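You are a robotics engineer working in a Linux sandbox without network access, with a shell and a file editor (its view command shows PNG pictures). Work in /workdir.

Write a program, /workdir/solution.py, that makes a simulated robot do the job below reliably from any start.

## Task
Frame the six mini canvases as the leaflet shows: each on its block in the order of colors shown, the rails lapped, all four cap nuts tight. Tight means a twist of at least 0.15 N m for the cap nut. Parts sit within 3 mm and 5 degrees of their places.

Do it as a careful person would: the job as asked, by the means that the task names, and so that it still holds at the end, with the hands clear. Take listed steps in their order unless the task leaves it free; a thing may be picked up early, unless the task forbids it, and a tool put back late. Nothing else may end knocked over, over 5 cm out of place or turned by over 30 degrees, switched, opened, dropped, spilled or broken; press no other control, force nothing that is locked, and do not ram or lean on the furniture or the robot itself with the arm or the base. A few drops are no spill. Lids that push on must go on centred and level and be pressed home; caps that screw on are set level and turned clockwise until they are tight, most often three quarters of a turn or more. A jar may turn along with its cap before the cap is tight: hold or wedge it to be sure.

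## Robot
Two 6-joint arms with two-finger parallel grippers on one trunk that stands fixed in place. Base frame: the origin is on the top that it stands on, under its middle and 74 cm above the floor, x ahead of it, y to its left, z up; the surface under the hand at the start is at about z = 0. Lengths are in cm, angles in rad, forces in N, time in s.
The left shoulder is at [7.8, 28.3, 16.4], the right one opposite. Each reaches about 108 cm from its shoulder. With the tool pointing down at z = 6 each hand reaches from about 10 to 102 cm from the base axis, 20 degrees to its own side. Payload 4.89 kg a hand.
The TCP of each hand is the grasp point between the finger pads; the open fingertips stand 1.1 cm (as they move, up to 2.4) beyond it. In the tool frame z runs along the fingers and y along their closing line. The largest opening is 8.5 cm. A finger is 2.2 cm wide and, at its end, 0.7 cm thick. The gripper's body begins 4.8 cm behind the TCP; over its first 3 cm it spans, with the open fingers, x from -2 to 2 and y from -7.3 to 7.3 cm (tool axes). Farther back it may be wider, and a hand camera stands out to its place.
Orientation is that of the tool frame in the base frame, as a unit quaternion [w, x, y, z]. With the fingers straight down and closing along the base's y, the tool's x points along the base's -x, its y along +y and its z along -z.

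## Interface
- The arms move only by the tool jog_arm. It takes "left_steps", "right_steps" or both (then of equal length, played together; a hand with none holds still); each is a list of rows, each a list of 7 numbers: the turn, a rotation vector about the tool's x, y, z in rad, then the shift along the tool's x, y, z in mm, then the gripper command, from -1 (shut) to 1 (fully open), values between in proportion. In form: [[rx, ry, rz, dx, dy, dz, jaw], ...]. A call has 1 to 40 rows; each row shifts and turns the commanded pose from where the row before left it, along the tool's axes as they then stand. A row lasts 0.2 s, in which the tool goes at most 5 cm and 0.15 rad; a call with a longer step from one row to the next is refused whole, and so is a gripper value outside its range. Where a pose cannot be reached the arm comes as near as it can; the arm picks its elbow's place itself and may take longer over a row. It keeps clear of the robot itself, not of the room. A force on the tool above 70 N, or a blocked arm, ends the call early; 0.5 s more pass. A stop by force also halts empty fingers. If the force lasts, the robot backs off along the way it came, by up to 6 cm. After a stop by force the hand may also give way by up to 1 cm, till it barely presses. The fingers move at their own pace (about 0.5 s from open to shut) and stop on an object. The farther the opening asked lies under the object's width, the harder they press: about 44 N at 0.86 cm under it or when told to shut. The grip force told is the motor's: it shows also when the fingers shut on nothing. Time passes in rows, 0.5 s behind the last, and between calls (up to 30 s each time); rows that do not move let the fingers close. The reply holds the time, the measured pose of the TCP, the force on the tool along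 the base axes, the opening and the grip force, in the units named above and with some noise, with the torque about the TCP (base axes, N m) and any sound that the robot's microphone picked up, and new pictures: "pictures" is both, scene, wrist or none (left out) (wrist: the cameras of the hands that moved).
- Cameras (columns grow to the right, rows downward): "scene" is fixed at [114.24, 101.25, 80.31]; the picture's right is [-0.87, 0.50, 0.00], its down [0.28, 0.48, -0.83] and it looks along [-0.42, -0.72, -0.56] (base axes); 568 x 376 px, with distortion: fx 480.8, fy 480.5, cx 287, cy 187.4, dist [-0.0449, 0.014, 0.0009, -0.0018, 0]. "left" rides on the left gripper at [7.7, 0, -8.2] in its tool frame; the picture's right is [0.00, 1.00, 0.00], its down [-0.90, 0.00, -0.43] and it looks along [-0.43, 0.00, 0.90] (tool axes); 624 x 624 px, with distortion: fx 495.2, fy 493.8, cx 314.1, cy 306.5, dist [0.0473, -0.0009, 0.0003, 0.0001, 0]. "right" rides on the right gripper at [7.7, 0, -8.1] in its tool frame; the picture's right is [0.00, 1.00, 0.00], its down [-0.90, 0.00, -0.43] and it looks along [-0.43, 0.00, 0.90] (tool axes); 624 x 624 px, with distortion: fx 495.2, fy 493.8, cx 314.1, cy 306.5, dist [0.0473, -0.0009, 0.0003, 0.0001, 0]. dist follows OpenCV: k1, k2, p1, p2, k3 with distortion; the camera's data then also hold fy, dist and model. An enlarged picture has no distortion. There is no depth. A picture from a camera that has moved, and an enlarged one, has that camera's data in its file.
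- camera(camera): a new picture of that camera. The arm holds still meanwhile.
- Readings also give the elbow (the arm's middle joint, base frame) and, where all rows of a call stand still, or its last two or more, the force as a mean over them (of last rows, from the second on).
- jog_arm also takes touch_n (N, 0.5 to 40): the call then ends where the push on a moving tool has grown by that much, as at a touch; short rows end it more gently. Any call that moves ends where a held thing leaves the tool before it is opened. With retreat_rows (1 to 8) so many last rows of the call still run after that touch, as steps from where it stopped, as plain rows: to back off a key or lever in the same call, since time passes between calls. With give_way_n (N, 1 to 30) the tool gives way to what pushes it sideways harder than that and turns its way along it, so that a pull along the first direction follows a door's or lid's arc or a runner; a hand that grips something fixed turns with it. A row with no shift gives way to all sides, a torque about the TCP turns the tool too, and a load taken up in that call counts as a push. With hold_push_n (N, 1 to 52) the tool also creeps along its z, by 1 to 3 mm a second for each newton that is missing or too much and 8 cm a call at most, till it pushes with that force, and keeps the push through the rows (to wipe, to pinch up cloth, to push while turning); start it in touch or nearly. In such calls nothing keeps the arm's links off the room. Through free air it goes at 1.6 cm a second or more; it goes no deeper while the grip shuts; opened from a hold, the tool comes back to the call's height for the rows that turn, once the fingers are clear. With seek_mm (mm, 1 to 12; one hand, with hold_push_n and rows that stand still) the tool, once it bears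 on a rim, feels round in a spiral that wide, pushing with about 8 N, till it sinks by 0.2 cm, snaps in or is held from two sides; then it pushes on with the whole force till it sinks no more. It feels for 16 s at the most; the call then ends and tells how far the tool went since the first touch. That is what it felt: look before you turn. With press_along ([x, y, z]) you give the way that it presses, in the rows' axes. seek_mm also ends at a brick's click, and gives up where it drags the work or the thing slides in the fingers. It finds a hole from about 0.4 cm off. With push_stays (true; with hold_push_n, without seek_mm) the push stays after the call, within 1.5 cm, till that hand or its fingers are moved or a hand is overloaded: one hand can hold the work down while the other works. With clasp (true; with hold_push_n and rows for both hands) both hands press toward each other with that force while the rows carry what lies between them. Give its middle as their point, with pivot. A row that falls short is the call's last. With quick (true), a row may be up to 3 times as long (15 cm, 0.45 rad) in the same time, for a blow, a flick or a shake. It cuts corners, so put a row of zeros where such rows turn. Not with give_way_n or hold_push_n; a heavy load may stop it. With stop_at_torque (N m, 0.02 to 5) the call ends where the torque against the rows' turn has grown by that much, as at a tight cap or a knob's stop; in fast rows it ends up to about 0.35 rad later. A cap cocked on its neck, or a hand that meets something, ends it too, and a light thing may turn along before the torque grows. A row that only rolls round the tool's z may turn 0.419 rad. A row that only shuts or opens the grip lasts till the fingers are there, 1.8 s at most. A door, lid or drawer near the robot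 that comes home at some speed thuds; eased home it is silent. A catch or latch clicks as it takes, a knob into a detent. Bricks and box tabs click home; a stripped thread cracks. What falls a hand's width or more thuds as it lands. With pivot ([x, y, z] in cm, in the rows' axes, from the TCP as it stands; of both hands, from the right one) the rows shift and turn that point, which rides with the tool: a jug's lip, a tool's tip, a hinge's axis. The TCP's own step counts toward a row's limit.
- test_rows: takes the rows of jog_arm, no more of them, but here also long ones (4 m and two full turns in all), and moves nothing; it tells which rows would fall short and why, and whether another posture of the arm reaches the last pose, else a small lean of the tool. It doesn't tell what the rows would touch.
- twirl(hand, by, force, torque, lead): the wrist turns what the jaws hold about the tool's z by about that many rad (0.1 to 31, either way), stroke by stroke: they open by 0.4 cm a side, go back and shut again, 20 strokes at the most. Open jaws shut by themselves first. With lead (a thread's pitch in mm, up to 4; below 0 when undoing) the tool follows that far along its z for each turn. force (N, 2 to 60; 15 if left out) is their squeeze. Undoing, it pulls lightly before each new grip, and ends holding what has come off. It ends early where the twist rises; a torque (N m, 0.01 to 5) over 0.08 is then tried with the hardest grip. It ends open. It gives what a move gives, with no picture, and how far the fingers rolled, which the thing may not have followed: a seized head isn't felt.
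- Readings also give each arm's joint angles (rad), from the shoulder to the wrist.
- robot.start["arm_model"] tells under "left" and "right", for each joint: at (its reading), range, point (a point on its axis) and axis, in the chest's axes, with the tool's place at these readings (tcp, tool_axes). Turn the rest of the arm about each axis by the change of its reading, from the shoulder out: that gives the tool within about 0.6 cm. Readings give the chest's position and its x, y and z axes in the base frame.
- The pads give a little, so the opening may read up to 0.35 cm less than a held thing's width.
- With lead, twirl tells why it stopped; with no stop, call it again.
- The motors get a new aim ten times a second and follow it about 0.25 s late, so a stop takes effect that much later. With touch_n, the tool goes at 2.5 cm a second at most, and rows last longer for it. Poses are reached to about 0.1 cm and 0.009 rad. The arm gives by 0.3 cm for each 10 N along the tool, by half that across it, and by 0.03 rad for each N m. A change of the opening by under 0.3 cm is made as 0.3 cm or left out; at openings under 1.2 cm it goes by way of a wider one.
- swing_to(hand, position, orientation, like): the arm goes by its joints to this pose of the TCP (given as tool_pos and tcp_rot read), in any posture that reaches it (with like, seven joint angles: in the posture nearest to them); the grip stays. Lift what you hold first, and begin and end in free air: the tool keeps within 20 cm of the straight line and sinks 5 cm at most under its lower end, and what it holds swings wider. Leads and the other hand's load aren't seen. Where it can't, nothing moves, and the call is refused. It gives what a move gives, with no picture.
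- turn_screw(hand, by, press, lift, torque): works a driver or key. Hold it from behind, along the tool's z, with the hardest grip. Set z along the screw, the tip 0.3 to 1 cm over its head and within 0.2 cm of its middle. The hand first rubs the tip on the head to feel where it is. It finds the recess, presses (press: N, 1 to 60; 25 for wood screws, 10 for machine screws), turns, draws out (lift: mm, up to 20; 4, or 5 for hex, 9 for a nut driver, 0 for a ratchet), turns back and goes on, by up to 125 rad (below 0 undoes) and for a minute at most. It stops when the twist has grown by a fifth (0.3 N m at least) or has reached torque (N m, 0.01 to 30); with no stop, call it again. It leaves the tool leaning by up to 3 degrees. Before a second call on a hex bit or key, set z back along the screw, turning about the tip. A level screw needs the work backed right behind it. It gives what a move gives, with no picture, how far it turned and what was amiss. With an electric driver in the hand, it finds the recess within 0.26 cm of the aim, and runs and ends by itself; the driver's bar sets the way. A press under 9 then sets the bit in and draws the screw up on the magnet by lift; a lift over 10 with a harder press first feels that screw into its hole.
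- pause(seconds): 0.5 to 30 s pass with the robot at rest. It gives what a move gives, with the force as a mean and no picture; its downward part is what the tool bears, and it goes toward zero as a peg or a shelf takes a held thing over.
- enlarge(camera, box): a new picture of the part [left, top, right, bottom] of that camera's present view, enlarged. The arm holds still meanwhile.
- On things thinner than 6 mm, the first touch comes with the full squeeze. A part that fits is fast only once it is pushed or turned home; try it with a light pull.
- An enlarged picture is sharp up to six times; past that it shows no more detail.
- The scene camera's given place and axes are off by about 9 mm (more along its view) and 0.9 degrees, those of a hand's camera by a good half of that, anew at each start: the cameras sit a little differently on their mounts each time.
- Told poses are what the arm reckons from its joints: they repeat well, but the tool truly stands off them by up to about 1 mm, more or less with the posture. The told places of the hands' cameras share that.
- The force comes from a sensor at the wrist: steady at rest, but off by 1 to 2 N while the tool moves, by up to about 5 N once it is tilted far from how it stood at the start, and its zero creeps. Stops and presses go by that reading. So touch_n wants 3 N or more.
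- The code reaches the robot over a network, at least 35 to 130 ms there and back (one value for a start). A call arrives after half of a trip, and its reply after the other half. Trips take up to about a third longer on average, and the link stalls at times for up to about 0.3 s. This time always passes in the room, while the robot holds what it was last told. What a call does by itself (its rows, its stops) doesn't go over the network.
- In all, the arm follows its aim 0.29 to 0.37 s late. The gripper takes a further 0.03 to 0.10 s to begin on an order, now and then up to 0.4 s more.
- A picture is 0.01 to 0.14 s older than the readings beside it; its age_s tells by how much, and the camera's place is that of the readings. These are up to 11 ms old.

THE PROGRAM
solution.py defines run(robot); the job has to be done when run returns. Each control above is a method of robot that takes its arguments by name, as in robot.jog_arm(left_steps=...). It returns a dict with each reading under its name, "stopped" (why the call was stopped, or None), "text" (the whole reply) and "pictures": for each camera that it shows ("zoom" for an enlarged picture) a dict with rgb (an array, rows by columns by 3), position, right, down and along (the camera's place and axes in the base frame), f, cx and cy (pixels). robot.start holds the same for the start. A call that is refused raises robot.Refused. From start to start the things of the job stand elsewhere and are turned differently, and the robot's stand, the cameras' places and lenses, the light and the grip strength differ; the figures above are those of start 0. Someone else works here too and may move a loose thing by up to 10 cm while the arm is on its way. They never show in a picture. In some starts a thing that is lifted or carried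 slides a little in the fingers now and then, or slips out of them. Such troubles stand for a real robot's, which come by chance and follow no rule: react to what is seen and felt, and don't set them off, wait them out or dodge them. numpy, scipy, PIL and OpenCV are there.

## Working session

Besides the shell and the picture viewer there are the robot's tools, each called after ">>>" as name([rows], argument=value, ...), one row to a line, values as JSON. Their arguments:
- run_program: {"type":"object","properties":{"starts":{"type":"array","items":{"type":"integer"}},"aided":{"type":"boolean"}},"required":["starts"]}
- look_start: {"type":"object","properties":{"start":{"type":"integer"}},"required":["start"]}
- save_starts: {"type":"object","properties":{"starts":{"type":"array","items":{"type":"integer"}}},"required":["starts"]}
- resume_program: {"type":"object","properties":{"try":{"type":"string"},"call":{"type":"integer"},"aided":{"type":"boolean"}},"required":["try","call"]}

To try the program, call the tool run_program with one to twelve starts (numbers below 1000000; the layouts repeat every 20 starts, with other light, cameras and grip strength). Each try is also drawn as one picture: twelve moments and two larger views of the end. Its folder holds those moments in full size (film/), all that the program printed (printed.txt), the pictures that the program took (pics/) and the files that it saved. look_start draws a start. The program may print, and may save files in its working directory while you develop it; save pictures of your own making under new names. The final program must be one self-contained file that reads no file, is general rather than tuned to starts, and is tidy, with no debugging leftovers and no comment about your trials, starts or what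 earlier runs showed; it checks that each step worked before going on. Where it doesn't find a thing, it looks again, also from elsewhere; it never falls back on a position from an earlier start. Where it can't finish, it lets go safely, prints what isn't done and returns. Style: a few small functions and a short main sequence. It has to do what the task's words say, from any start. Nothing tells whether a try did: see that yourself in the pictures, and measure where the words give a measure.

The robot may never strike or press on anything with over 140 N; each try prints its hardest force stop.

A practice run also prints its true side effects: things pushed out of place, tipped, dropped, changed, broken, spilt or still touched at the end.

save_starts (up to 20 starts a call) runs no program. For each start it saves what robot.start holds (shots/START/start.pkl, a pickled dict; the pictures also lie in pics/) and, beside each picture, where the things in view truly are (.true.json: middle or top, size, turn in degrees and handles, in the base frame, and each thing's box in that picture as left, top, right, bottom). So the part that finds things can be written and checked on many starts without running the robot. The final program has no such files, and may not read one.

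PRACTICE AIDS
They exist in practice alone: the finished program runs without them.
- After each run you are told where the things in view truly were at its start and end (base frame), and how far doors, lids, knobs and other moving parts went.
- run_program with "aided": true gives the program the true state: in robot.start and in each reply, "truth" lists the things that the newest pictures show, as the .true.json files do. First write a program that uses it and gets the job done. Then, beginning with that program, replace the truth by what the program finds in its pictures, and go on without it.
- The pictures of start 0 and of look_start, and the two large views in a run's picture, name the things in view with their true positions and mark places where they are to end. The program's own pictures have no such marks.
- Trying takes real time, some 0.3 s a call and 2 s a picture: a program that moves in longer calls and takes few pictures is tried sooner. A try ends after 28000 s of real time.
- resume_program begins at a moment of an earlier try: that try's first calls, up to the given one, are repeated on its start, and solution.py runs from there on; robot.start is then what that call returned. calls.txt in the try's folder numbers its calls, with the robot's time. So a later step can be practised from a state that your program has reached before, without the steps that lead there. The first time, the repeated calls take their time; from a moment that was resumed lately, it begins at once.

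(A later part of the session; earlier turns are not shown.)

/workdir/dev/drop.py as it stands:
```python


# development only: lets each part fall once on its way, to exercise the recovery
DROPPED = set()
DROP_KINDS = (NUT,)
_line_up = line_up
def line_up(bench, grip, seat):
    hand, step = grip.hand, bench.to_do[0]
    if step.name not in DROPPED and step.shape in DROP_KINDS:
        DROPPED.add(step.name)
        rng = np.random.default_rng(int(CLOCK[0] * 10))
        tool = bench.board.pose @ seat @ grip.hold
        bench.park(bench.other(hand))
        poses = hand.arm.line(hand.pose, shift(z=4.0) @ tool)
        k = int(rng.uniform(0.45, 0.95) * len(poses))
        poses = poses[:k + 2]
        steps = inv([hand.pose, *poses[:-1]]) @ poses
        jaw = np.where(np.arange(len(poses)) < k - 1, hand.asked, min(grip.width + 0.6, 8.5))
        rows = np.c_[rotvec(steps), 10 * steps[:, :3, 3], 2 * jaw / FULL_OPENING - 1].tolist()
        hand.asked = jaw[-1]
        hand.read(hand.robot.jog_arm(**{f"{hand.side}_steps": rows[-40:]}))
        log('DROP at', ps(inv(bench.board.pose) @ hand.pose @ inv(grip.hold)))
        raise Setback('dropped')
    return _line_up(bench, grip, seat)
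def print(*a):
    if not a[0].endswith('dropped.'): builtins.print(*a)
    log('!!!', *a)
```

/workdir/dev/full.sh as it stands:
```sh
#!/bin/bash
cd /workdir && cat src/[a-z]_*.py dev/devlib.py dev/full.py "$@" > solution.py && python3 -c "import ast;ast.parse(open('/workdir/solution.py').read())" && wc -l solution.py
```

```bash
cd /workdir && cat src/f_bench.py src/z_main.py
```

```text
# ---------------------------------------------------------------- the work bench

class Unfinished(Exception):
    """The job cannot be carried on."""


def aimed(point, distance, yaw=0.0, pitch=0.0):
    """The tool pose whose camera looks at the point from this far."""
    facing = turn(z=yaw) @ DOWN @ turn(y=pitch)
    return shift(*point) @ facing @ shift(*-carry(CAMERA_IN_TOOL, [0, 0, distance]))


def resting(hand, aside):
    return flat(42, hand.sign * aside, 32) @ DOWN


class Bench:
    """The two hands, and all that is known of the things on the table.

    The steps, and the seated part of each step that is done, are given in the backboard's frame.
    """

    def __init__(self, robot):
        self.right, self.left = self.hands = Hand(robot, "right"), Hand(robot, "left")
        self.board = self.leaflet = self.leaflet_home = None
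        self.steps, self.seated, self.loose, self.homes = [], {}, [], []
        self.surveys, self.tried = 0, []

    @property
    def to_do(self):
        return [step for step in self.steps if step not in self.seated]

    def other(self, hand):
        return self.left if hand is self.right else self.right

    def fixed(self):
        return [self.board, *riding(self.board.pose, self.seated.values())]

    def seated_canvases(self):
        return [(step, part) for step, part in zip(self.seated, self.fixed()[1:]) if step.shape is CANVAS]

    def others(self, part):
        return [*self.fixed(), *(other for other in self.loose if other is not part)]

    def clearance(self, hand, poses):
        """How far the arm and its load stay from the leaflet at these tool poses."""
        if not self.leaflet:
            return np.inf
        load = corners_of(hand.grip.part.shape.boxes_at(inv(hand.grip.hold))) if hand.grip else np.zeros((1, 3))
        load_room = distance_to_boxes(np.concatenate([carry(pose, load) for pose in poses]), self.leaflet.boxes())
        return min(hand.arm.clearance(np.array(poses), self.leaflet.boxes()).min(), load_room.min())

    def go(self, hand, target):
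        """Take a hand to a pose above the work, by a higher way if the arm would brush the leaflet."""
        ways = [[shift(z=rise) @ hand.pose, shift(z=rise) @ target] for rise in (0, 8, 16)]
        way = max(ways, key=lambda way: min(self.clearance(hand, hand.arm.line(*way)), LEAFLET_ROOM))
        hand.move(*([] if way is ways[0] else way), target)

    def drawn_in(self, hand, pose):
        """A pose at the hand's own side, drawn in till the shoulder no longer swings against the leaflet."""
        poses = [shift(y=-hand.sign * way) @ pose for way in range(0, 17, 4)]
        return max(poses, key=lambda pose: min(self.clearance(hand, [pose]), LEAFLET_ROOM))

    def park(self, hand, aside=40):
        rest = self.drawn_in(hand, resting(hand, aside))
        if self.leaflet and gap(hand.pose, rest) > 1:
            hand.move(shift(z=max(14 - hand.pose[2, 3], 0)) @ hand.pose)
            self.go(hand, rest)

    def travel(self, hand, target):
        self.park(self.other(hand))
        self.go(hand, target)

    def look(self, hand, pose):
        self.travel(hand, pose)
        return hand.look()

    def look_round(self, hand, poses):
        """Views from those of the poses that the arm can take up."""
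        return [self.look(hand, pose) for pose in poses if self.clearance(hand, [pose]) > LEAFLET_ROOM]

    def look_closely(self, hand, tool):
        """Two near views of what lies under this tool pose; the hand ends hovering over it."""
        side = np.sign(tool[:3, 1] @ (hand.arm.base - tool[:3, 3]))
        return [self.look(hand, tool @ shift(0, 5 * side, -HOVER - 4)), self.look(hand, tool @ shift(z=-HOVER))]

    def follow_board(self, views, covering):
        """Take up any slight shift of the backboard: by the whole frame first, then by its own edges."""
        frame = fit(Thing("frame", frame_shape(self.seated.values()), self.board.pose), views, (0.5, 0.5, 0, 0, 0, 0.02), [covering], tries=3)
        if frame.score < 0.45:
            raise Setback("the backboard is not where it was")
        others = [covering, *riding(frame.pose, self.seated.values())]
        self.board = fit(self.board.at(frame.pose), views, (0.08, 0.08, 0, 0, 0, 0.003), others, tries=0)


# ---------------------------------------------------------------- the leaflet

def view_leaflet(bench):
    """Find the leaflet, from more places if need be; gives the views."""
    views = []
    for point, distance, yaw in (((23, 3, 13), 52, 2.5), ((23, -8, 13), 50, 2.7), ((23, 12, 13), 48, 2.3)):
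        views.append(bench.look(bench.right, aimed(point, distance, yaw, -0.45)))
        bench.leaflet = find_leaflet(views)
        if bench.leaflet.score > 0.7:
            return views
    raise Unfinished("the leaflet cannot be seen")


def leaflet_hold(bench, goal):
    """The left hand's hold on the leaflet's top edge: near its middle, but with the wrist beside the trunk."""
    def awkwardness(hold):
        tools = np.array([bench.leaflet.pose, goal]) @ hold
        return 10 * max(-2 - tools[:, 1, 3].min(), 0) + abs(hold[0, 3]) + 2 * np.abs(bench.left.arm.roll(tools)).max()

    edge = shift(0, LEAFLET_HEIGHT / 2 - 0.6, -0.15) @ turn(x=PI / 2)
    return min((shift(along) @ edge @ turn(z=flip) for along in range(-14, 15) for flip in (0, PI)), key=awkwardness)


def carry_leaflet(bench, goal):
    """Take the leaflet by its top edge and stand it at this pose."""
    hand, hold = bench.left, leaflet_hold(bench, goal)
    tool = bench.leaflet.pose @ hold
    bench.park(bench.right, 28)
    hand.open_to(FULL_OPENING)
    bench.go(hand, shift(10, 0, 8) @ tool)
    hand.move(shift(z=5) @ tool, shift(z=2.5) @ tool)
    if not hand.feel(tool):
        hand.open_to(0)
        hand.glide(shift(z=0.6) @ tool, step=0.5)
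        hand.glide(shift(z=0.6) @ goal @ hold, step=1.5)
        hand.glide(shift(z=-0.6) @ hand.pose, step=0.4, touch_n=4)
        hand.open_to(FULL_OPENING)
    hand.glide(shift(z=5) @ hand.pose, step=2)
    hand.glide(shift(10, 0, 3) @ hand.pose)
    bench.leaflet = bench.leaflet.at(goal)


def move_leaflet(bench, goal):
    """See to it that the leaflet stands at this pose."""
    def seen_within(leeway):
        view_leaflet(bench)
        return np.linalg.norm(bench.leaflet.points() - carry(goal, LEAFLET.points), axis=1).max() < leeway

    if seen_within(1.0):
        return
    for _ in range(3):
        carry_leaflet(bench, goal)
        if seen_within(2.5):
            return
    raise Setback("the leaflet does not come along")


def leaflet_places(bench):
    """Where the leaflet may stand, between the shoulders and the work."""
    def front(pose):
        return carry(pose, LEAFLET.points)[:, 0].max()

    def is_free(place):
        off_arms = min(hand.arm.clearance(resting(hand, 40)[None], LEAFLET.boxes_at(place))[0] for hand in bench.hands)
        return off_arms > 1.8 and room(LEAFLET.boxes_at(place, 2)[:1], bench.others(None)) > 0

    places = [leaflet_at(x, y, yaw) for x in np.arange(19, 26.1, 1.75) for y in range(-6, 7, 2) for yaw in (-0.2, -0.1, 0, 0.1, 0.2)]
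    return [place for place in places if front(place) < max(front(bench.leaflet_home), 33) and is_free(place)]


def make_room(bench, hand, poses, later=()):
    """Stand the leaflet aside if it would hinder the arm at these poses, or the other arm in giving way to it.

    The new place best leaves the later poses free too.
    """
    def merit(place):
        spare = hand.arm.clearance(np.array([*poses, *later]), LEAFLET.boxes_at(place))
        return (min(*spare[:len(poses)], 2.0) + 0.3 * np.clip(spare[len(poses):], -2, 1.5).sum()
                - 0.05 * gap(place, bench.leaflet.pose) - swing(place, bench.leaflet.pose))

    other = bench.other(hand)
    rest = resting(other, np.clip(25 + max(other.sign * pose[1, 3] for pose in poses), 28, 40))
    if min(bench.clearance(hand, poses), bench.clearance(other, [rest])) < LEAFLET_ROOM:
        move_leaflet(bench, max(leaflet_places(bench), key=merit, default=bench.leaflet.pose))
    if bench.clearance(hand, poses) < 0:
        raise Setback("the leaflet is in the arm's way")


# ---------------------------------------------------------------- looking over the table

def view_table(bench):
    """Views of the whole table, from other places each time; once the frame is begun, also into and behind it."""
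    ahead, aside, height = ((0, 0, 28), (4, -5, 24), (-3, 2, 33))[bench.surveys % 3]
    bench.surveys += 1
    views = []
    for hand in bench.hands:
        hand.open_to(FULL_OPENING)
        places = [(46, 3), (58, 5), (46, 20), (58, 22), (58, 38), (46, 38)]
        poses = [flat(x + ahead, hand.sign * (y + aside), height) @ DOWN for x, y in places]
        poses = [bench.drawn_in(hand, pose) for pose in poses]
        if bench.seated:
            poses[:0] = [aimed(bench.board.pose[:3, 3] + [x, 0, 2], 30, -1.5 * hand.sign) for x in (-12, 14)]
        views += bench.look_round(hand, poses)
    return views


def view_backboard(bench):
    """Find the backboard; gives the views."""
    for _ in range(3):
        views = view_table(bench)
        board = find_backboard(views, bench.seated.values(), bench.board)
        if board and board.score > 0.3:
            bench.board = board
            return views
    raise Unfinished("the backboard cannot be seen")


def learn_camera(bench, hand):
    """Calibrate a hand's camera on the bare backboard."""
    for _ in range(3):
        middle = bench.board.pose[:3, 3] + [0, 0, 2]
        poses = [aimed(middle + [dx, dy, 0], distance, yaw) for dx, dy, distance, yaw in
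                 ((-2, -7, 32, 0), (0, 0, 21, -1.4), (0, 0, 30, -1.4), (-2, 7, 32, 0), (0, 0, 30, 1.4), (0, 0, 21, 1.4))]
        make_room(bench, hand, poses)
        bench.board, misfit = calibrate(hand.camera, bench.look_round(hand, poses), bench.board)
        if misfit < 0.8:
            return
        view_backboard(bench)
    raise Unfinished(f"the {hand.side} camera cannot be calibrated")


def review_canvases(bench, views):
    """Put back on the list any seated canvas that has been knocked off its block; one that is covered has to wait."""
    for step, canvas in bench.seated_canvases():
        if not (bench.loose and room(canvas.boxes(0.5), bench.loose) < 0):
            del bench.seated[step]
            seen = identify(CANVAS, canvas.pose, views, bench.others(None))
            if seen.score > LIKELY and sits(seen, bench.board.pose @ step.pose, 0.55):
                bench.seated[step] = canvas.at(inv(bench.board.pose) @ canvas.pose)


def survey(bench, views=None):
    """Find the parts that are still to go in, looking again while some are missing."""
    for _ in range(3):
        views = views or view_backboard(bench)
        bench.loose = find_parts(views, riding(bench.board.pose, bench.to_do), bench.fixed())
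        review_canvases(bench, views)
        if len(bench.loose) == len(bench.to_do):
            return
        views = None


def run(robot):
    bench = Bench(robot)
    for stage in (assemble, empty_hands, put_leaflet_back, clear_hands):
        try:
            stage(bench)
        except (Unfinished, Setback, robot.Refused) as trouble:
            print(f"Could not {stage.__name__.replace('_', ' ')}: {trouble}.")
    if bench.to_do or not bench.seated:
        print(f"Not done: {', '.join(step.name for step in bench.to_do) or 'the whole frame'}.")
```

```bash
cd /workdir && cat src/g_work.py
```

```text
# ---------------------------------------------------------------- handling the parts

IN_HAND = (0.5, 0.1, 0.3, 0.01, 0.08, 0.015)
SLID_IN_HAND = (1.3, 0.1, 0.5, 0.01, 0.25, 0.015)
THREAD_PITCH_MM = 1.0
NUT_TORQUE = 0.24
NUT_GRIP_HEIGHTS = (4.3, 4.05, 3.9, 3.9, 3.9)  # of the fingertips, as the nut runs down


def reach(bench, grip):
    """Look closely at the part and bring the open fingers round it; False if it lies otherwise than was planned for."""
    hand, planned = grip.hand, grip.part
    hand.open_to(grip.opening)
    views, others = bench.look_closely(hand, grip.tool), bench.others(planned)
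    grip.part = locate(planned, views, others, tries=8)
    if planned.shape is NUT and not convinces(grip.part, SURE):
        grip.part = best([grip.part, identify(NUT, flat(*grip.part.pose[:3, 3]), views, others)])
    if not convinces(grip.part, LIKELY):
        raise Setback(f"the {planned.name} is not where it was")
    bench.loose[bench.loose.index(planned)] = grip.part
    if gap(grip.part.pose, planned.pose) > 0.5 or swing(grip.part.pose, planned.pose) > 0.15:
        bench.tried.pop()
        return False
    hand.settle(grip.tool @ shift(z=-2.5))
    if hand.feel(grip.tool) and gap(hand.pose, grip.tool) > 0.7:
        back_off(hand, grip.opening)
        raise Setback(f"the fingers met something beside the {planned.name}")
    return True


def lift(bench, grip):
    hand = grip.hand
    hand.open_to(grip.width - 0.9)
    if abs(hand.opening - grip.width + 0.1) > 0.35:
        back_off(hand, grip.opening)
        raise Setback(f"the fingers missed the {grip.part.name}")
    bench.loose.remove(grip.part)
    hand.grip, grip.hold = grip, inv(grip.part.pose) @ hand.pose
    hand.move(shift(z=HOVER + 0.5) @ hand.pose, step=2)


def back_off(hand, opening):
    """Open the fingers, draw them out along their length and rise."""
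    hand.open_to(opening)
    hand.grip = None
    hand.glide(hand.pose @ shift(z=-2.5), step=1.5)
    hand.move(shift(z=HOVER - 2) @ hand.pose, step=2)


def set_down(bench, grip, pose):
    """Leave the held part on the table at this pose, by touch."""
    hand, tool = grip.hand, pose @ grip.hold
    hand.move(shift(z=max(tool[2, 3] + HOVER - hand.pose[2, 3], 0)) @ hand.pose, step=2)
    bench.travel(hand, shift(z=HOVER + 1) @ tool)
    hand.feel(shift(z=-0.4) @ tool)
    back_off(hand, grip.width + 0.5)


def line_up(bench, grip, seat):
    """See the held part and its seat in one picture; gives the part's pose when seated."""
    hand, part = grip.hand, grip.part
    tool = bench.board.pose @ seat @ grip.hold
    inward = np.sign(tool[:3, 1] @ (bench.board.pose - tool)[:3, 3])
    sight = np.array(HANDLING[part.shape].sight) * [1, inward, -1]
    views = [bench.look(hand, shift(*tool[:2, :2] @ sight[:2], sight[2]) @ tool)]
    held = part.at(hand.pose @ inv(grip.hold), 0.0)
    for spread in (IN_HAND, SLID_IN_HAND):
        if held.score < 0.85:
            held = best([held, fit(held, views, spread, axes=hand.pose[:3, :3])])
    if held.score < SURE or not hand.holds_something() or swing(inv(held.pose) @ hand.pose, grip.hold) > 0.4:
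        raise Setback(f"the {part.name} has slipped in the fingers")
    grip.hold = inv(held.pose) @ hand.pose
    bench.follow_board(views, held)
    goal = bench.board.pose @ seat
    if part.shape is NUT:
        stud = fit(Thing("stud", STUD, flat(*goal[:2, 3], 0)), views, (0.1, 0.1, 0, 0, 0, 0), [held, *bench.fixed()[1:]])
        goal[:2, 3] = (stud if stud.score > SURE else part.at(goal)).pose[:2, 3]
    return goal


def lower(bench, grip, seat):
    """Bring the held part down into its seat, or a nut onto its stud; gives the seat's pose."""
    hand, shape = grip.hand, grip.part.shape

    def sink_to(height, force=4.0):
        return hand.feel(shift(z=tool[2, 3] + height - hand.pose[2, 3]) @ hand.pose, force)

    for _ in range(3):
        goal = line_up(bench, grip, seat)
        tool = goal @ grip.hold
        above = shift(z=HANDLING[shape].entry + 0.5) @ tool
        hand.move(shift(z=1) @ above)
        hand.settle(above, carry(inv(grip.hold), ends_of(shape)))
        if shape not in RAILS:
            sink_to(-0.4)
        elif not sink_to(1.35):
            # The laps only mesh with the rails pushed outward on their studs.
            outward = np.sign(tool[:3, 1] @ (tool - bench.board.pose)[:3, 3])
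            hand.move(hand.pose @ shift(y=0.17 * outward) @ turn(z=-0.008 * outward), step=0.1)
            sink_to(-0.4, 9.0)
        if hand.holds_something() and hand.pose[2, 3] < tool[2, 3] + (0.8 if shape is NUT else 0.45):
            return goal
        hand.move(shift(z=1) @ above, step=1)
    raise Setback(f"the {grip.part.name} does not go in")


def tighten(grip, goal):
    """Turn a nut that sits on its stud till it is tight, centring the open fingers on it before each run of strokes."""
    hand = grip.hand
    hand.open_to(grip.width + 1.1)
    hand.grip = None
    for tips in NUT_GRIP_HEIGHTS:
        hand.settle(flat(*goal[:2, 3], tips + tip_reach(grip.width), heading(hand.pose) + PI) @ DOWN)
        stopped = hand.twirl(by=25, force=15, torque=NUT_TORQUE, lead=THREAD_PITCH_MM)
        if stopped:
            break
    if "torque asked for" not in (stopped or ""):
        back_off(hand, grip.width + 1.1)
        raise Setback(f"the cap nut has not come tight ({stopped})")


def check(bench, hand, step, tool):
    """See that the part stayed in its seat when let go; gives it as it sits."""
    views = bench.look_closely(hand, tool)
    bench.follow_board(views, step.at(bench.board.pose @ step.pose))
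    seat = bench.board.pose @ step.pose
    part = locate(step.at(seat), views, bench.fixed()[1:])
    if part.score < LIKELY or not sits(part, seat):
        raise Setback(f"the {step.name} does not sit right")
    return replace(part, name=NAMES[part.shape])


# ---------------------------------------------------------------- the job

def steps_for(colours):
    """The leaflet's steps in their order, each as the part in its seat."""
    return [*(Thing(f"canvas on block {n}", CANVAS, flat(*BLOCKS[k], CANVAS_SEAT, PI / 2), colour=colours[k])
              for n, k in enumerate((2, 1, 0, 5, 4, 3), 1)),
            *(Thing(f"long rail {n}", LONG_RAIL, flat(0, y, 2.4)) for n, y in enumerate((STUD_Y, -STUD_Y), 1)),
            *(Thing(f"short rail {n}", SHORT_RAIL, flat(x, 0, 2.4, PI / 2)) for n, x in enumerate((STUD_X, -STUD_X), 1)),
            *(Thing(f"cap nut {n}", NUT, flat(x, y, 4.1)) for n, (x, y) in enumerate(STUDS, 1))]


def parts_for(bench, step):
    """The loose parts that would do for this step; canvases are paired with the blocks by hue."""
    parts = [part for part in bench.loose if part.shape is step.shape]
    if step.shape is not CANVAS or not parts:
        return parts
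    steps = [other for other in bench.to_do if other.shape is CANVAS]
    wanted, seen = (np.array([complex(*thing.colour[:2]) for thing in things]) for things in (steps, parts))
    apart = np.abs(np.angle(wanted[:, None] * seen.conj()))
    return [parts[j] for i, j in zip(*linear_sum_assignment(apart ** 2)) if steps[i] is step and apart[i, j] < 0.6]


def untried(options, tried):
    """The grips, made dearer where like ones have failed, most of all the slanting ones; twice failed, they are left out."""
    for grip in options:
        here = [earlier for earlier in tried if gap(grip.part.pose, earlier.part.pose) < 1]
        alike = [earlier.hand for earlier in here if gap(grip.tool, earlier.tool) < 2.5 and abs(grip.tool[:3, 1] @ earlier.tool[:3, 1]) > 0.9]
        if len(alike) < 2:
            yield replace(grip, cost=grip.cost + 1.5 * len(alike) + (grip.hand in alike) + 6 * len(here) * (lean(grip.tool) < 2.9))


def prepare_move(bench, parts, goals_for):
    """The best way to bring one of the parts to one of its goals, with the leaflet out of the arm's way; or None."""
    options = [grip for part in parts for grip in grips(part, bench.hands, bench.others(part), bench.leaflet)]
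    move = best_move(untried(options, bench.tried), goals_for, bench.others, bench.leaflet)
    if move:
        grip, goal = move
        poses = [grip.tool, goal @ grip.hold]
        if grip.part.shape is NUT and lean(poses[1]) > 3:
            poses += [poses[1] @ turn(z=roll - grip.hand.arm.roll(poses[1])) for roll in np.linspace(-2.9, 2.9, 13)]
        alike = [thing for thing in bench.loose + riding(bench.board.pose, bench.to_do) if thing.shape is grip.part.shape]
        bench.tried.append(grip)
        make_room(bench, grip.hand, poses, [shift(z=2) @ shift(*thing.pose[:3, 3]) @ DOWN for thing in alike])
    return move


def rearrange(bench, parts):
    """Set one of the parts down on a free spot, or else a neighbour, so that it can be taken better.

    As a last resort, a seated canvas that hems it in is counted as loose again.
    """
    def spacing(other):
        return room(other.boxes(2.0), parts)

    neighbours = sorted((other for other in bench.loose if other not in parts and spacing(other) < 0), key=spacing)
    for part in [*parts, *neighbours]:
        spots = free_spots(part, bench.homes, bench.others(part if lean(part.pose) > 0.6 else None))
        move = prepare_move(bench, [part], lambda grip: resting_goals(grip, spots))
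        if move:
            grip, goal = move
            if reach(bench, grip):
                lift(bench, grip)
                set_down(bench, grip, goal)
                bench.loose.append(fallen(part, goal))
                bench.tried.pop()
            return
    step, canvas = min(bench.seated_canvases(), key=lambda pair: spacing(pair[1]), default=(None, None))
    if step is None or spacing(canvas) > -1:
        bench.tried = []
        raise Setback(f"the fingers find no hold on the {parts[0].name}")
    del bench.seated[step]
    bench.loose.append(canvas)


def advance(bench, step):
    """Make one move toward a step; gives the seated part if the step is done."""
    seat, parts = bench.board.pose @ step.pose, parts_for(bench, step)
    if not parts:
        raise Setback(f"the {step.name} is not to be seen")
    there = [part for part in parts if sits(part, seat, 1.0 if step.shape is NUT else 0.3)]
    if there and step.shape is not NUT:
        bench.loose.remove(there[0])
        return there[0]
    move = prepare_move(bench, there or parts, lambda grip: seat_goals(grip, seat))
    if not move:
        rearrange(bench, parts)
        return None
    grip, goal = move
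    if not reach(bench, grip):
        return None
    if there:
        bench.loose.remove(grip.part)
        goal = grip.part.pose
    else:
        lift(bench, grip)
        goal = lower(bench, grip, inv(bench.board.pose) @ goal)
    tool = goal @ grip.hold
    if step.shape is NUT:
        tighten(grip, goal)
    back_off(grip.hand, grip.width + (1.1 if step.shape is NUT else 0.5))
    return check(bench, grip.hand, step, tool)


def empty_hands(bench):
    """Put back what a hand still holds, or else set it down gently where it is."""
    for hand in bench.hands:
        if hand.grip and hand.holds_something():
            try:
                set_down(bench, hand.grip, hand.grip.part.pose)
            except Setback:
                hand.glide(shift(z=-hand.pose[2, 3]) @ hand.pose, step=0.4, touch_n=4)
        if hand.grip or hand.pose[2, 3] < 7:
            back_off(hand, hand.opening + 0.5)


def install(bench, step):
    """Carry a step through; after a setback, look over the table and try again."""
    setbacks, upset, bench.tried = 0, False, []
    for _ in range(24):
        try:
            if upset:
                empty_hands(bench)
                survey(bench)
                upset = False
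            part = advance(bench, step)
            if part:
                bench.seated[step] = part.at(inv(bench.board.pose) @ part.pose)
                return
        except Setback as setback:
            print(f"At the {step.name}: {setback}.")
            setbacks, upset = setbacks + 1, True
            if setbacks == 8:
                break
    raise Unfinished(f"the {step.name} could not be put in")


def prepare(bench):
    """Read the leaflet, calibrate the cameras and find the parts."""
    first_views = view_leaflet(bench)
    bench.leaflet_home = bench.leaflet.pose
    table_views = view_backboard(bench)
    learn_camera(bench, bench.right)
    bench.leaflet_home = find_leaflet(first_views).pose
    leaflet_views = view_leaflet(bench)
    bench.steps = steps_for(read_plan(leaflet_views, bench.leaflet))
    learn_camera(bench, bench.left)
    survey(bench, table_views)
    bench.homes = list(bench.loose)


def assemble(bench):
    """Do the steps in their order, then look the frame over."""
    prepare(bench)
    for _ in range(2 * len(bench.steps)):
        install(bench, bench.to_do[0])
        if not bench.to_do:
            survey(bench)
        if not bench.to_do:
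            return


def put_leaflet_back(bench):
    if bench.leaflet_home is not None:
        move_leaflet(bench, bench.leaflet_home)


def clear_hands(bench):
    for hand in bench.hands:
        bench.park(hand)
```

```bash
cd /workdir && cat dev/t_plan2.py | head -90; (python3 dev/t_plan2.py 20 21 22 23 24 25 26 27 28 29 > /tmp/p1.txt 2>&1 &  python3 dev/t_plan2.py 30 31 32 33 34 35 36 37 38 39 > /tmp/p2.txt 2>&1; wait); grep -c . /tmp/p1.txt /tmp/p2.txt; grep -i -E "SETBACK|STUCK|Traceback|Error" /tmp/p1.txt /tmp/p2.txt | head
```

```text
from survey import *
import common, copy
def ps(T): return f'[{T[0,3]:.1f} {T[1,3]:.1f} {T[2,3]:.2f}|{np.degrees(heading(T)):.0f} z {T[0,2]:.2f} {T[1,2]:.2f} {T[2,2]:.2f}]'
def found(s):
    f = f'/tmp/found{s}.pkl'; o = survey(s); S = [CANVAS, LONG_RAIL, SHORT_RAIL, NUT]
    if not os.path.exists(f):
        parts = find_parts(o.zone, riding(o.board.pose, steps_for([None] * 6)), [o.board])
        pickle.dump([(S.index(p.shape), p.pose, p.score, p.colour) for p in parts], open(f, 'wb'))
    return o, [Thing(NAMES[S[k]], S[k], *r) for k, *r in pickle.load(open(f, 'rb'))]
def ml(bench, goal):
    hand, hold = bench.left, leaflet_hold(bench, goal)
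    print('    LEAFLET', ps(bench.leaflet.pose @ inv(LEAFLET_ON_FOOT)), '->', ps(goal @ inv(LEAFLET_ON_FOOT)), hold[0, 3], (bench.leaflet.pose @ hold)[1, 3].round(1), (goal @ hold)[1, 3].round(1)); bench.leaflet = bench.leaflet.at(goal)
common.move_leaflet = ml
V = '-v' in sys.argv
def show(tag, g, goal):
    if V or tag != 'seat' or g.hold[2, 2] > -.99 or g.cost > 2.5: print('   ', tag, g.part.name, g.hand.side, f'{g.cost:.1f}', ps(g.part.pose), 'hold', ps(g.hold), g.opening, 'tool', ps(g.tool), '->', ps(goal @ g.hold), ps(goal) if tag != 'seat' else '')
if __name__ == '__main__':
  for s in [int(a) for a in sys.argv[1:] if a != '-v']:
    class Rb: start = shot(s - 20)
    b = Bench(Rb); o, b.loose = found(s); b.homes = list(b.loose); b.board, b.leaflet, b.leaflet_home = o.board, o.leaflet, o.leaflet.pose
    b.steps = steps_for(read_plan(o.leaf, o.leaflet)); T = true_parts(o.truth); print(s, 'park', [int(b.drawn_in(h, resting(h, 44))[1, 3]) for h in b.hands], 'places', len(leaflet_places(b))); t0 = time.time(); names = []; hands = ''
    for h in b.hands:
        middle = b.board.pose[:3, 3] + [0, 0, 2]
        make_room(b, h, [aimed(middle + [dx, dy, 0], distance, yaw) for dx, dy, distance, yaw in ((-2, -7, 32, 0), (0, 0, 21, -1.4), (0, 0, 30, -1.4), (-2, 7, 32, 0), (0, 0, 30, 1.4), (0, 0, 21, 1.4))])
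    print('    --')
    while b.to_do:
        step = b.to_do[0]; seat = b.board.pose @ step.pose; parts = parts_for(b, step)
        try: move = prepare_move(b, parts, lambda g: seat_goals(g, seat))
        except Setback as e: print('    SETBACK', step.name, e); b.seated[step] = step; continue
        if move:
            g, goal = move; show('seat', g, goal); b.loose.remove(g.part); b.seated[step] = step; hands += g.hand.side[0]
            if step.shape is CANVAS: names.append(min(T, key=lambda t: gap(t.pose, g.part.pose)).name + f'{np.degrees(np.arctan2(*g.part.colour[:2])):.0f}')
        else:
            part = parts[0]; spots = free_spots(part, b.homes, b.others(part))
            move = prepare_move(b, [part], lambda g: resting_goals(g, spots))
            if not move: print('    STUCK', step.name, len(spots)); break
            g, goal = move; show('stage', g, goal); b.loose.remove(part)
            b.loose.append(part.at(flat(*goal[:2, 3], carry(goal, part.shape.points)[:, 2].min() + part.shape.size[2] / 2, heading(goal))))
    print('   ', hands, *names, f'{time.time() - t0:.0f}s')
/tmp/p1.txt:54
/tmp/p2.txt:52
```

```bash
cd /workdir && cat /tmp/p1.txt /tmp/p2.txt | cut -c1-260
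```

```text
20 park [-44, 40] places 80
    --
    seat canvas left 2.4 [57.6 31.5 1.50|93 z 0.00 -0.00 1.00] hold [0.0 0.7 1.62|90 z -0.00 -0.38 -0.92] 8.100000000000001 tool [57.0 31.5 3.12|-177 z 0.38 0.02 -0.92] -> [63.6 -2.5 4.19|-174 z 0.38 0.04 -0.92] 
    LEAFLET [24.0 3.6 0.00|101 z 0.00 -0.00 1.00] -> [26.0 2.0 0.00|90 z -0.00 0.00 1.00] 0.0 2.6 2.0
    seat cap nut left 3.3 [65.8 28.3 1.60|0 z 0.00 0.00 1.00] hold [-0.0 0.0 2.03|180 z 0.00 0.00 -1.00] 3.2 tool [65.8 28.3 3.63|180 z 0.00 0.00 -1.00] -> [45.4 -10.5 6.13|141 z 0.00 -0.00 -1.00] 
    stage cap nut left 1.0 [74.9 38.8 1.06|-179 z 1.00 0.01 -0.00] hold [-1.9 0.0 0.78|180 z 0.92 0.00 -0.38] 3.2 tool [75.7 38.8 2.94|-179 z -0.38 -0.00 -0.92] -> [56.5 31.5 3.71|-177 z 0.55 0.03 -0.83] [57.6 31.5 2.02|3 z 0.56 0.03 0.83]
    llllllrrrrllll orange61 pink-2 purple-51 blue-121 teal-158 yellow85 9s
21 park [-44, 40] places 22
    --
    LEAFLET [20.0 6.6 0.00|88 z 0.00 0.00 1.00] -> [20.8 2.0 0.00|84 z -0.00 0.00 1.00] 0.0 6.8 2.5
    seat canvas left 4.6 [55.5 39.6 1.44|-180 z -0.00 0.00 1.00] hold [0.0 -0.0 1.81|-0 z -0.00 0.00 -1.00] 6.100000000000001 tool [55.5 39.6 3.24|-180 z 0.00 -0.00 -1.00] -> [49.3 -3.5 4.38|78 z -0.00 -0.00 -1.00] 
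    stage cap nut left 0.7 [70.0 24.0 0.88|174 z 0.99 -0.10 -0.00] hold [-2.0 0.0 0.00|180 z 1.00 0.00 -0.00] 3.2 tool [70.0 24.0 2.91|174 z -0.00 0.00 -1.00] -> [53.2 29.6 3.49|-125 z 0.40 0.58 -0.71] [54.0 30.8 2.06|55 z 0.40 0.58 0.71]
    rlllllrrrrllll orange63 pink1 purple-50 blue-121 teal-158 yellow85 9s
22 park [-40, 44] places 81
    --
    LEAFLET [23.4 -10.0 -0.00|81 z 0.00 0.00 1.00] -> [24.2 -6.0 0.00|90 z -0.00 0.00 1.00] 8.0 -1.3 2.0
    seat long rail right 4.4 [54.5 -40.0 1.91|-180 z 0.00 0.00 1.00] hold [6.6 -0.0 2.42|-0 z -0.00 0.00 -1.00] 3.300000000000004 tool [47.9 -40.0 4.33|-180 z -0.00 -0.00 -1.00] -> [67.0 -8.6 4.82|-103 z 0.00 0.00 -1.00] 
    stage cap nut left 1.2 [66.0 17.2 0.99|-97 z -0.11 -0.99 0.00] hold [-1.9 0.0 0.78|180 z 0.92 0.00 -0.38] 3.2 tool [65.9 16.4 2.87|83 z 0.04 0.38 -0.92] -> [55.8 30.7 3.71|-176 z 0.55 0.03 -0.83] [56.9 30.8 2.02|4 z 0.56 0.04 0.83]
    llllllrrrrllll orange62 pink-1 purple-54 blue-120 teal-158 yellow84 10s
23 park [-44, 44] places 27
    --
    stage short rail right 1.6 [54.7 -15.1 1.09|175 z 0.10 1.00 0.00] hold [4.2 2.8 -0.00|-0 z -0.00 -1.00 0.00] 3.100000000000003 tool [50.5 -14.7 3.93|175 z 0.00 0.00 -1.00] -> [49.0 -28.5 4.09|177 z 0.05 0.81 -0.59] [53.3 -26.5 2.43|177 z 0.03 0.59 0.81]
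    seat short rail right 3.0 [53.3 -26.5 1.98|177 z 0.00 0.00 1.00] hold [4.2 -0.0 2.42|-0 z -0.00 0.00 -1.00] 3.300000000000003 tool [49.1 -26.3 4.40|177 z 0.00 -0.00 -1.00] -> [43.5 -9.2 4.82|-180 z 0.00 0.00 -1.00] 
    stage cap nut left 1.0 [70.0 22.0 0.94|178 z 1.00 -0.04 -0.00] hold [-1.9 0.0 0.78|180 z 0.92 0.00 -0.38] 3.2 tool [70.8 22.0 2.82|178 z -0.38 0.01 -0.92] -> [54.4 31.0 3.69|-180 z 0.55 0.00 -0.83] [55.5 31.0 2.00|0 z 0.56 0.00 0.83]
    llllllrrrrllll orange64 pink-4 purple-52 blue-119 teal-158 yellow88 10s
24 park [-44, 44] places 48
    --
    seat long rail right 3.1 [49.8 -37.2 1.99|179 z -0.00 -0.00 1.00] hold [6.6 -0.0 2.92|-0 z -0.00 0.00 -1.00] 2.7000000000000037 tool [43.2 -37.1 4.92|179 z 0.00 0.00 -1.00] -> [60.8 -6.2 5.32|-88 z -0.00 0.00 -1.00] 
    LEAFLET [25.4 10.0 -0.00|90 z -0.00 -0.00 1.00] -> [24.2 2.0 0.00|90 z -0.00 0.00 1.00] 0.0 10.0 2.0
    seat cap nut left 3.6 [67.5 39.2 1.54|0 z 0.00 0.00 1.00] hold [-0.0 -0.0 2.03|-165 z 0.00 0.00 -1.00] 3.2 tool [67.5 39.2 3.57|-165 z 0.00 0.00 -1.00] -> [60.0 13.0 6.13|167 z 0.00 -0.00 -1.00] 
    stage cap nut left 1.0 [70.0 34.8 0.93|-170 z 0.98 0.17 -0.00] hold [-1.9 0.0 0.78|180 z 0.92 0.00 -0.38] 3.2 tool [70.8 34.9 2.80|-170 z -0.38 -0.07 -0.92] -> [54.5 30.9 3.72|-180 z 0.55 0.00 -0.83] [55.6 30.9 2.03|0 z 0.56 0.00 0.83]
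    llllllrrrrllll orange65 pink-3 purple-50 blue-120 teal-158 yellow87 9s
25 park [-44, 44] places 51
    --
    stage cap nut left 1.1 [74.7 27.1 0.96|-11 z 0.98 -0.18 0.00] hold [-1.9 0.0 0.78|180 z 0.92 0.00 -0.38] 3.2 tool [75.5 27.0 2.84|169 z -0.38 0.07 -0.92] -> [59.3 30.9 3.68|-180 z 0.55 0.00 -0.83] [60.5 30.9 1.99|0 z 0.56 0.00 0.83]
    stage cap nut left 1.1 [74.5 18.1 0.99|146 z 0.82 -0.57 -0.00] hold [-1.9 0.0 0.78|180 z 0.92 0.00 -0.38] 3.2 tool [75.1 17.6 2.87|146 z -0.32 0.22 -0.92] -> [59.3 30.9 3.68|-180 z 0.55 0.00 -0.83] [60.5 30.9 1.99|0 z 0.56 0.00 0.83]
    llllllrrrrllll orange61 pink-1 purple-51 blue-119 teal-157 yellow85 8s
26 park [-44, 44] places 29
    --
    seat long rail right 3.4 [54.5 -21.7 1.91|179 z -0.00 -0.00 1.00] hold [6.6 -0.0 2.92|-0 z -0.00 0.00 -1.00] 2.7000000000000037 tool [47.9 -21.6 4.83|179 z 0.00 0.00 -1.00] -> [50.4 -6.0 5.32|-158 z 0.00 0.00 -1.00] 
    llllllrrlrllll orange66 pink-3 purple-51 blue-121 teal-157 yellow88 11s
27 park [-44, 44] places 104
    --
    LEAFLET [25.1 0.3 0.00|80 z 0.00 -0.00 1.00] -> [20.8 -6.0 0.00|96 z -0.00 -0.00 1.00] 5.0 6.2 -1.6
    llllllrlrrllll orange63 pink0 purple-50 blue-119 teal-158 yellow82 11s
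28 park [-28, 44] places 28
    LEAFLET [19.3 -4.3 0.00|82 z 0.00 -0.00 1.00] -> [20.8 -0.0 0.00|84 z -0.00 0.00 1.00] 2.0 -1.6 2.5
    --
    llllllrrrrllll orange61 pink-2 purple-52 blue-119 teal-158 yellow87 9s
29 park [-44, 44] places 103
    --
    LEAFLET [24.2 10.8 -0.00|77 z 0.00 0.00 1.00] -> [26.0 -4.0 0.00|84 z -0.00 0.00 1.00] 2.0 14.0 -1.5
    stage cap nut left 1.1 [74.9 38.4 0.93|-5 z 1.00 -0.08 0.00] hold [-1.9 0.0 0.78|180 z 0.92 0.00 -0.38] 3.2 tool [75.6 38.4 2.80|175 z -0.38 0.03 -0.92] -> [59.3 31.1 3.70|-180 z 0.55 0.00 -0.83] [60.5 31.1 2.01|0 z 0.56 0.00 0.83]
    llllllrrrrllll orange64 pink-8 purple-51 blue-119 teal-157 yellow88 9s
30 park [-44, 40] places 28
    --
    LEAFLET [20.0 8.8 -0.00|89 z -0.00 0.00 1.00] -> [22.5 2.0 0.00|90 z -0.00 0.00 1.00] 0.0 8.9 2.0
    seat canvas left 4.9 [55.5 39.6 1.51|0 z -0.00 0.00 1.00] hold [-0.0 0.0 1.81|180 z 0.00 0.00 -1.00] 6.1 tool [55.5 39.6 3.32|-180 z 0.00 -0.00 -1.00] -> [50.6 1.3 4.38|-178 z 0.00 0.00 -1.00] 
    stage cap nut left 0.8 [56.8 17.6 0.97|94 z 0.07 -1.00 -0.00] hold [-2.0 0.0 0.00|180 z 1.00 0.00 -0.00] 3.2 tool [56.8 17.6 3.00|94 z -0.00 0.00 -1.00] -> [57.9 31.5 3.54|158 z 0.66 -0.26 -0.71] [59.2 30.9 2.11|-22 z 0.66 -0.26 0.71]
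    llllllrrrrllll orange60 pink0 purple-50 blue-122 teal-158 yellow84 9s
31 park [-44, 36] places 27
    --
    seat canvas left 3.8 [57.7 39.2 1.49|164 z 0.00 0.00 1.00] hold [0.0 2.0 1.62|-90 z -0.00 -0.38 -0.92] 8.100000000000001 tool [57.2 37.3 3.11|74 z 0.10 0.37 -0.92] -> [52.0 -0.7 4.19|77 z 0.08 0.37 -0.92] 
    LEAFLET [21.0 11.6 0.00|86 z 0.00 0.00 1.00] -> [20.8 -0.0 0.00|84 z -0.00 0.00 1.00] 0.0 11.9 0.5
    seat cap nut left 3.9 [62.2 32.6 1.61|0 z 0.00 0.00 1.00] hold [-0.0 0.0 2.03|180 z 0.00 0.00 -1.00] 3.2 tool [62.2 32.6 3.64|180 z 0.00 0.00 -1.00] -> [43.8 -9.7 6.13|137 z 0.00 -0.00 -1.00] 
    stage cap nut left 0.7 [69.8 19.8 0.97|0 z 1.00 0.00 0.00] hold [-2.0 0.0 0.00|180 z 1.00 0.00 -0.00] 3.2 tool [69.8 19.8 3.00|-180 z 0.00 0.00 -1.00] -> [54.1 30.4 3.57|-150 z 0.61 0.36 -0.71] [55.4 31.1 2.14|30 z 0.61 0.36 0.71]
    llllllrrrrllll orange61 pink-1 purple-51 blue-119 teal-157 yellow85 9s
32 park [-44, 44] places 28
    --
    stage cap nut left 1.0 [70.0 40.2 0.95|-179 z 1.00 0.02 -0.00] hold [-1.9 0.0 0.78|180 z 0.92 0.00 -0.38] 3.2 tool [70.8 40.2 2.82|-179 z -0.38 -0.01 -0.92] -> [54.4 31.0 3.71|-180 z 0.55 0.00 -0.83] [55.5 31.0 2.01|0 z 0.56 0.00 0.83]
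    llllllrrrrllll orange71 pink-11 purple-45 blue-126 teal-156 yellow84 9s
33 park [-44, 40] places 103
    --
    LEAFLET [25.3 6.4 -0.00|103 z 0.00 -0.00 1.00] -> [24.2 2.0 0.00|101 z -0.00 0.00 1.00] 0.0 5.2 1.0
    seat canvas left 4.0 [60.5 44.3 1.55|-180 z 0.00 -0.00 1.00] hold [0.0 -0.0 1.81|-0 z -0.00 0.00 -1.00] 6.100000000000001 tool [60.5 44.3 3.36|-180 z -0.00 0.00 -1.00] -> [50.9 4.9 4.38|-178 z 0.00 0.00 -1.00] 
    LEAFLET [24.2 2.0 0.00|101 z -0.00 0.00 1.00] -> [26.0 2.0 0.00|96 z -0.00 -0.00 1.00] 0.0 1.0 1.5
    llllllrrrrllll orange62 pink-1 purple-51 blue-119 teal-157 yellow84 13s
34 park [-44, 44] places 35
    --
    llllllrrrrllll orange61 pink-2 purple-51 blue-121 teal-158 yellow85 11s
35 park [-44, 44] places 43
    --
    stage cap nut left 1.2 [67.1 17.3 0.95|87 z -0.06 -1.00 -0.00] hold [-1.9 0.0 0.78|180 z 0.92 0.00 -0.38] 3.2 tool [67.1 16.5 2.82|87 z 0.02 0.38 -0.92] -> [54.3 31.0 3.75|-180 z 0.55 0.00 -0.83] [55.5 31.0 2.06|0 z 0.56 0.00 0.83]
    llllllrrrrllll orange65 pink-4 purple-51 blue-121 teal-156 yellow87 9s
36 park [-44, 40] places 27
    --
    seat canvas left 2.5 [54.5 18.4 1.37|-180 z -0.01 -0.28 0.96] hold [-0.0 -0.7 1.62|-90 z 0.00 0.38 -0.92] 8.100000000000001 tool [54.5 18.6 3.11|90 z 0.01 -0.11 -0.99] -> [53.9 -6.2 4.19|97 z 0.05 -0.38 -0.92] 
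    stage cap nut left 1.0 [70.1 30.8 0.96|-172 z 0.99 0.13 -0.00] hold [-1.9 0.0 0.78|180 z 0.92 0.00 -0.38] 3.2 tool [70.9 30.9 2.84|-172 z -0.38 -0.05 -0.92] -> [54.5 31.0 3.74|180 z 0.55 -0.00 -0.83] [55.6 31.0 2.04|-0 z 0.56 -0.00 0.83]
    stage cap nut left 0.9 [60.4 17.1 1.01|84 z -0.10 -0.99 -0.00] hold [-2.0 0.0 0.00|-0 z 1.00 -0.00 -0.00] 3.2 tool [60.4 17.1 3.03|-96 z 0.00 0.00 -1.00] -> [56.8 31.7 3.54|-150 z -0.61 -0.35 -0.71] [55.6 31.0 2.11|-150 z -0.61 -0.35 0.71]
    llllllrrrrrlll orange59 pink-1 purple-53 blue-118 teal-157 yellow85 8s
37 park [-32, 44] places 28
    LEAFLET [19.1 -3.1 -0.00|82 z -0.00 -0.00 1.00] -> [20.8 -0.0 0.00|84 z -0.00 0.00 1.00] 1.0 -1.4 1.5
    --
    stage cap nut left 1.0 [69.9 32.9 0.94|177 z 1.00 -0.06 -0.00] hold [-1.9 0.0 0.78|180 z 0.92 0.00 -0.38] 3.2 tool [70.7 32.9 2.82|177 z -0.38 0.02 -0.92] -> [56.4 30.3 3.67|-172 z 0.55 0.08 -0.83] [57.5 30.5 1.98|8 z 0.55 0.08 0.83]
    llllllrrrrllll orange64 pink-1 purple-49 blue-123 teal-158 yellow86 7s
38 park [-44, 40] places 27
    --
    LEAFLET [22.6 12.8 0.00|89 z 0.00 0.00 1.00] -> [22.5 2.0 0.00|90 z -0.00 0.00 1.00] 0.0 12.9 2.0
    seat canvas left 4.4 [55.5 44.5 1.50|0 z 0.00 -0.00 1.00] hold [-0.0 0.0 1.81|180 z 0.00 0.00 -1.00] 6.1 tool [55.5 44.5 3.31|-180 z -0.00 0.00 -1.00] -> [50.5 3.9 4.38|-177 z 0.00 0.00 -1.00] 
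    llllllrrrrllll orange63 pink-0 purple-51 blue-118 teal-157 yellow84 10s
39 park [-32, 44] places 27
    --
    LEAFLET [19.7 -5.5 -0.00|86 z -0.00 -0.00 1.00] -> [20.8 -2.0 0.00|90 z -0.00 0.00 1.00] 4.0 -1.2 2.0
    seat long rail right 4.6 [55.9 -39.1 1.89|13 z 0.00 -0.00 1.00] hold [-6.6 0.0 2.42|180 z 0.00 0.00 -1.00] 3.3000000000000003 tool [49.4 -40.6 4.31|-167 z -0.00 0.00 -1.00] -> [57.2 -3.4 4.82|-87 z -0.00 0.00 -1.00] 
    stage cap nut left 1.0 [69.9 39.1 0.89|176 z 1.00 -0.07 -0.00] hold [-1.9 0.0 0.78|180 z 0.92 0.00 -0.38] 3.2 tool [70.7 39.0 2.77|176 z -0.38 0.03 -0.92] -> [54.3 31.1 3.73|-180 z 0.55 0.00 -0.83] [55.4 31.1 2.04|0 z 0.56 0.00 0.83]
    llllllrrrrllll orange62 pink-4 purple-52 blue-119 teal-157 yellow89 8s
```

```bash
cd /workdir && cp -r src dev/src_ctx7 && dev/full.sh dev/drop.py && cat dev/full.py dev/devlib.py | head -120
```

```text
1687 solution.py


DEPTH = [0]
CLOCK = [0.0]
def brief(x):
    if isinstance(x, Thing): return f'<{x.name} {ps(x.pose)} {x.score:.2f}>'
    if isinstance(x, Grip): return f'<grip {x.hand.side} c{x.cost:.1f} o{x.opening:.1f} {brief(x.part)} hold {ps(x.hold)}>'
    if isinstance(x, Hand): return x.side
    if isinstance(x, View): return f'v{x.index}'
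    if isinstance(x, np.ndarray): return ps(x) if x.shape == (4, 4) else ''
    if isinstance(x, (list, tuple)): return '(' + ' '.join(filter(None, map(brief, x[:16]))) + ')'
    if isinstance(x, (float, np.floating)): return f'{x:.2f}'
    if isinstance(x, (bool, np.bool_, int, str)) or x is None: return str(x)
    return ''
FITS = []
QUIET = [0]
def spy(owner, name, args=slice(None), quiet=False, enter=False):
    f = owner[name] if isinstance(owner, dict) else getattr(owner, name)
    def g(*a, **k):
        show = not QUIET[0]
        if enter and show: log('  ' * DEPTH[0] + f'{CLOCK[0]:.0f}s > {name}', brief(a[args]))
        DEPTH[0] += 1; QUIET[0] += quiet
        try: r = f(*a, **k)
        finally: DEPTH[0] -= 1; QUIET[0] -= quiet
        if show and not (enter and r is None): log('  ' * DEPTH[0] + name, '' if enter else brief(a[args]), '=', brief(r))
        if show and name in ('fit', 'locate'): FITS.append((name, r.name, r.pose, r.score, [v.index for v in a[1]]))
        return r
    if isinstance(owner, dict): owner[name] = g
    else: setattr(owner, name, g)
    g.__name__ = name
G = globals()
spy(G, 'fit', slice(0, 2)); spy(G, 'locate', slice(0, 2), quiet=True)
for n in ('identify', 'find_backboard', 'find_leaflet', 'find_parts', 'calibrate'): spy(G, n, slice(0, 0), quiet=True)
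spy(G, 'best_move', slice(0, 0))
for n in ('install', 'move_leaflet', 'survey', 'rearrange', 'set_down', 'lift', 'lower', 'tighten', 'check', 'put_leaflet_back', 'review_canvases', 'carry_leaflet', 'empty_hands'):
    spy(G, n, slice(1, 2) if n in ('install', 'move_leaflet') else slice(0, 0), enter=True)
_read2 = Hand.read
def read(self, reply):
    CLOCK[0] = reply['time']
    if reply['stopped']: log('  ' * DEPTH[0] + 'STOP', self.side, reply['stopped'], reply[self.side + '_wrist_force'], reply[self.side + '_ft_torque'])
    if reply.get('sound') or 'sound' in reply.get('text', ''): log('  ' * DEPTH[0] + 'SOUND', [l for l in reply['text'].split('\n') if 'sound' in l])
    return _read2(self, reply)
Hand.read = read
_feel, _settle, _open, _twirl = Hand.feel, Hand.settle, Hand.open_to, Hand.twirl
def feel(self, target, force=4.0):
    r = _feel(self, target, force); log('  ' * DEPTH[0] + 'feel', r, ps(self.pose), 'off', (self.pose - target)[:3, 3], 'F', self.reply[self.side + '_wrist_force'], 'w', self.opening); return r
def settle(self, target, *a):
    t = CLOCK[0]; _settle(self, target, *a); log('  ' * DEPTH[0] + f'settle {CLOCK[0] - t:.0f}s', (self.pose - target)[:3, 3], rotvec(inv(target) @ self.pose))
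def open_to(self, w):
    _open(self, w)
    if w < 8: log('  ' * DEPTH[0] + f'open {w:.2f} -> {self.opening:.2f} F', self.reply[self.side + '_gripper_force'])
def twirl(self, **k):
    z = self.pose[2, 3]; r = _twirl(self, **k)
    log('  ' * DEPTH[0] + 'twirl', f'dz {self.pose[2, 3] - z:.2f}', ps(self.pose), 'w', self.opening, {k: v for k, v in self.reply.items() if k not in self.robot.start and k != 'truth'}, self.reply['text'][:160].replace('\n', ' ; ')); return r
Hand.feel, Hand.settle, Hand.open_to, Hand.twirl = feel, settle, open_to, twirl
def print(*a):
    builtins.print(*a); log('!!!', *a)
BENCH = []
_init = Bench.__init__
def init(self, robot): _init(self, robot); BENCH.append(self)
Bench.__init__ = init
_run = run
def run(robot):
    t0 = time.process_time()
    try: _run(robot)
    except Exception:
        log(traceback.format_exc()); builtins.print(traceback.format_exc()[-600:])
    b = BENCH[-1]
    log(f'END {CLOCK[0]:.0f}s cpu {time.process_time() - t0:.0f}s views {len(VIEWS)} to do {len(b.to_do)} board', brief(b.board))
    save(fits=FITS, cams={h.side: (h.camera.offset, h.camera.cast) for h in b.hands}, board=b.board and b.board.pose)


import builtins, pickle, time, traceback
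np.set_printoptions(precision=3, suppress=True, linewidth=170)
LOG = open('log.txt', 'w')
def log(*a): builtins.print(*a, file=LOG, flush=True)
def ps(T): return f'[{T[0,3]:.2f} {T[1,3]:.2f} {T[2,3]:.2f} | {np.degrees(heading(T)):.2f} z {T[0,2]:.3f} {T[1,2]:.3f} {T[2,2]:.2f}]'
def err(A, B):
    D = inv(B) @ A
    return f'{D[:3,3]} {rotvec(D)}'
VIEWS = []
_look = Hand.look
def look(self):
    cam = self.robot.camera
    def spy(**k):
        r = cam(**k); VIEWS.append((self.side, TAG[0], None, None, self.opening, r['pictures'][self.side], r.get('truth'))); return r
    class P: camera = staticmethod(spy)
    robot, self.robot = self.robot, P
    try: v = _look(self)
    finally: self.robot = robot
    VIEWS[-1] = (*VIEWS[-1][:2], self.pose[:3, 3].copy(), self.pose[:3, :3].copy(), *VIEWS[-1][4:])
    v.index = len(VIEWS) - 1
    return v
TAG = ['']
Hand.look = look
_read = Hand.read
def read(self, reply):
    self.reply = reply
    return _read(self, reply)
Hand.read = read
def save(**k): pickle.dump(dict(pics=VIEWS, **k), open('data.pkl', 'wb'))
```

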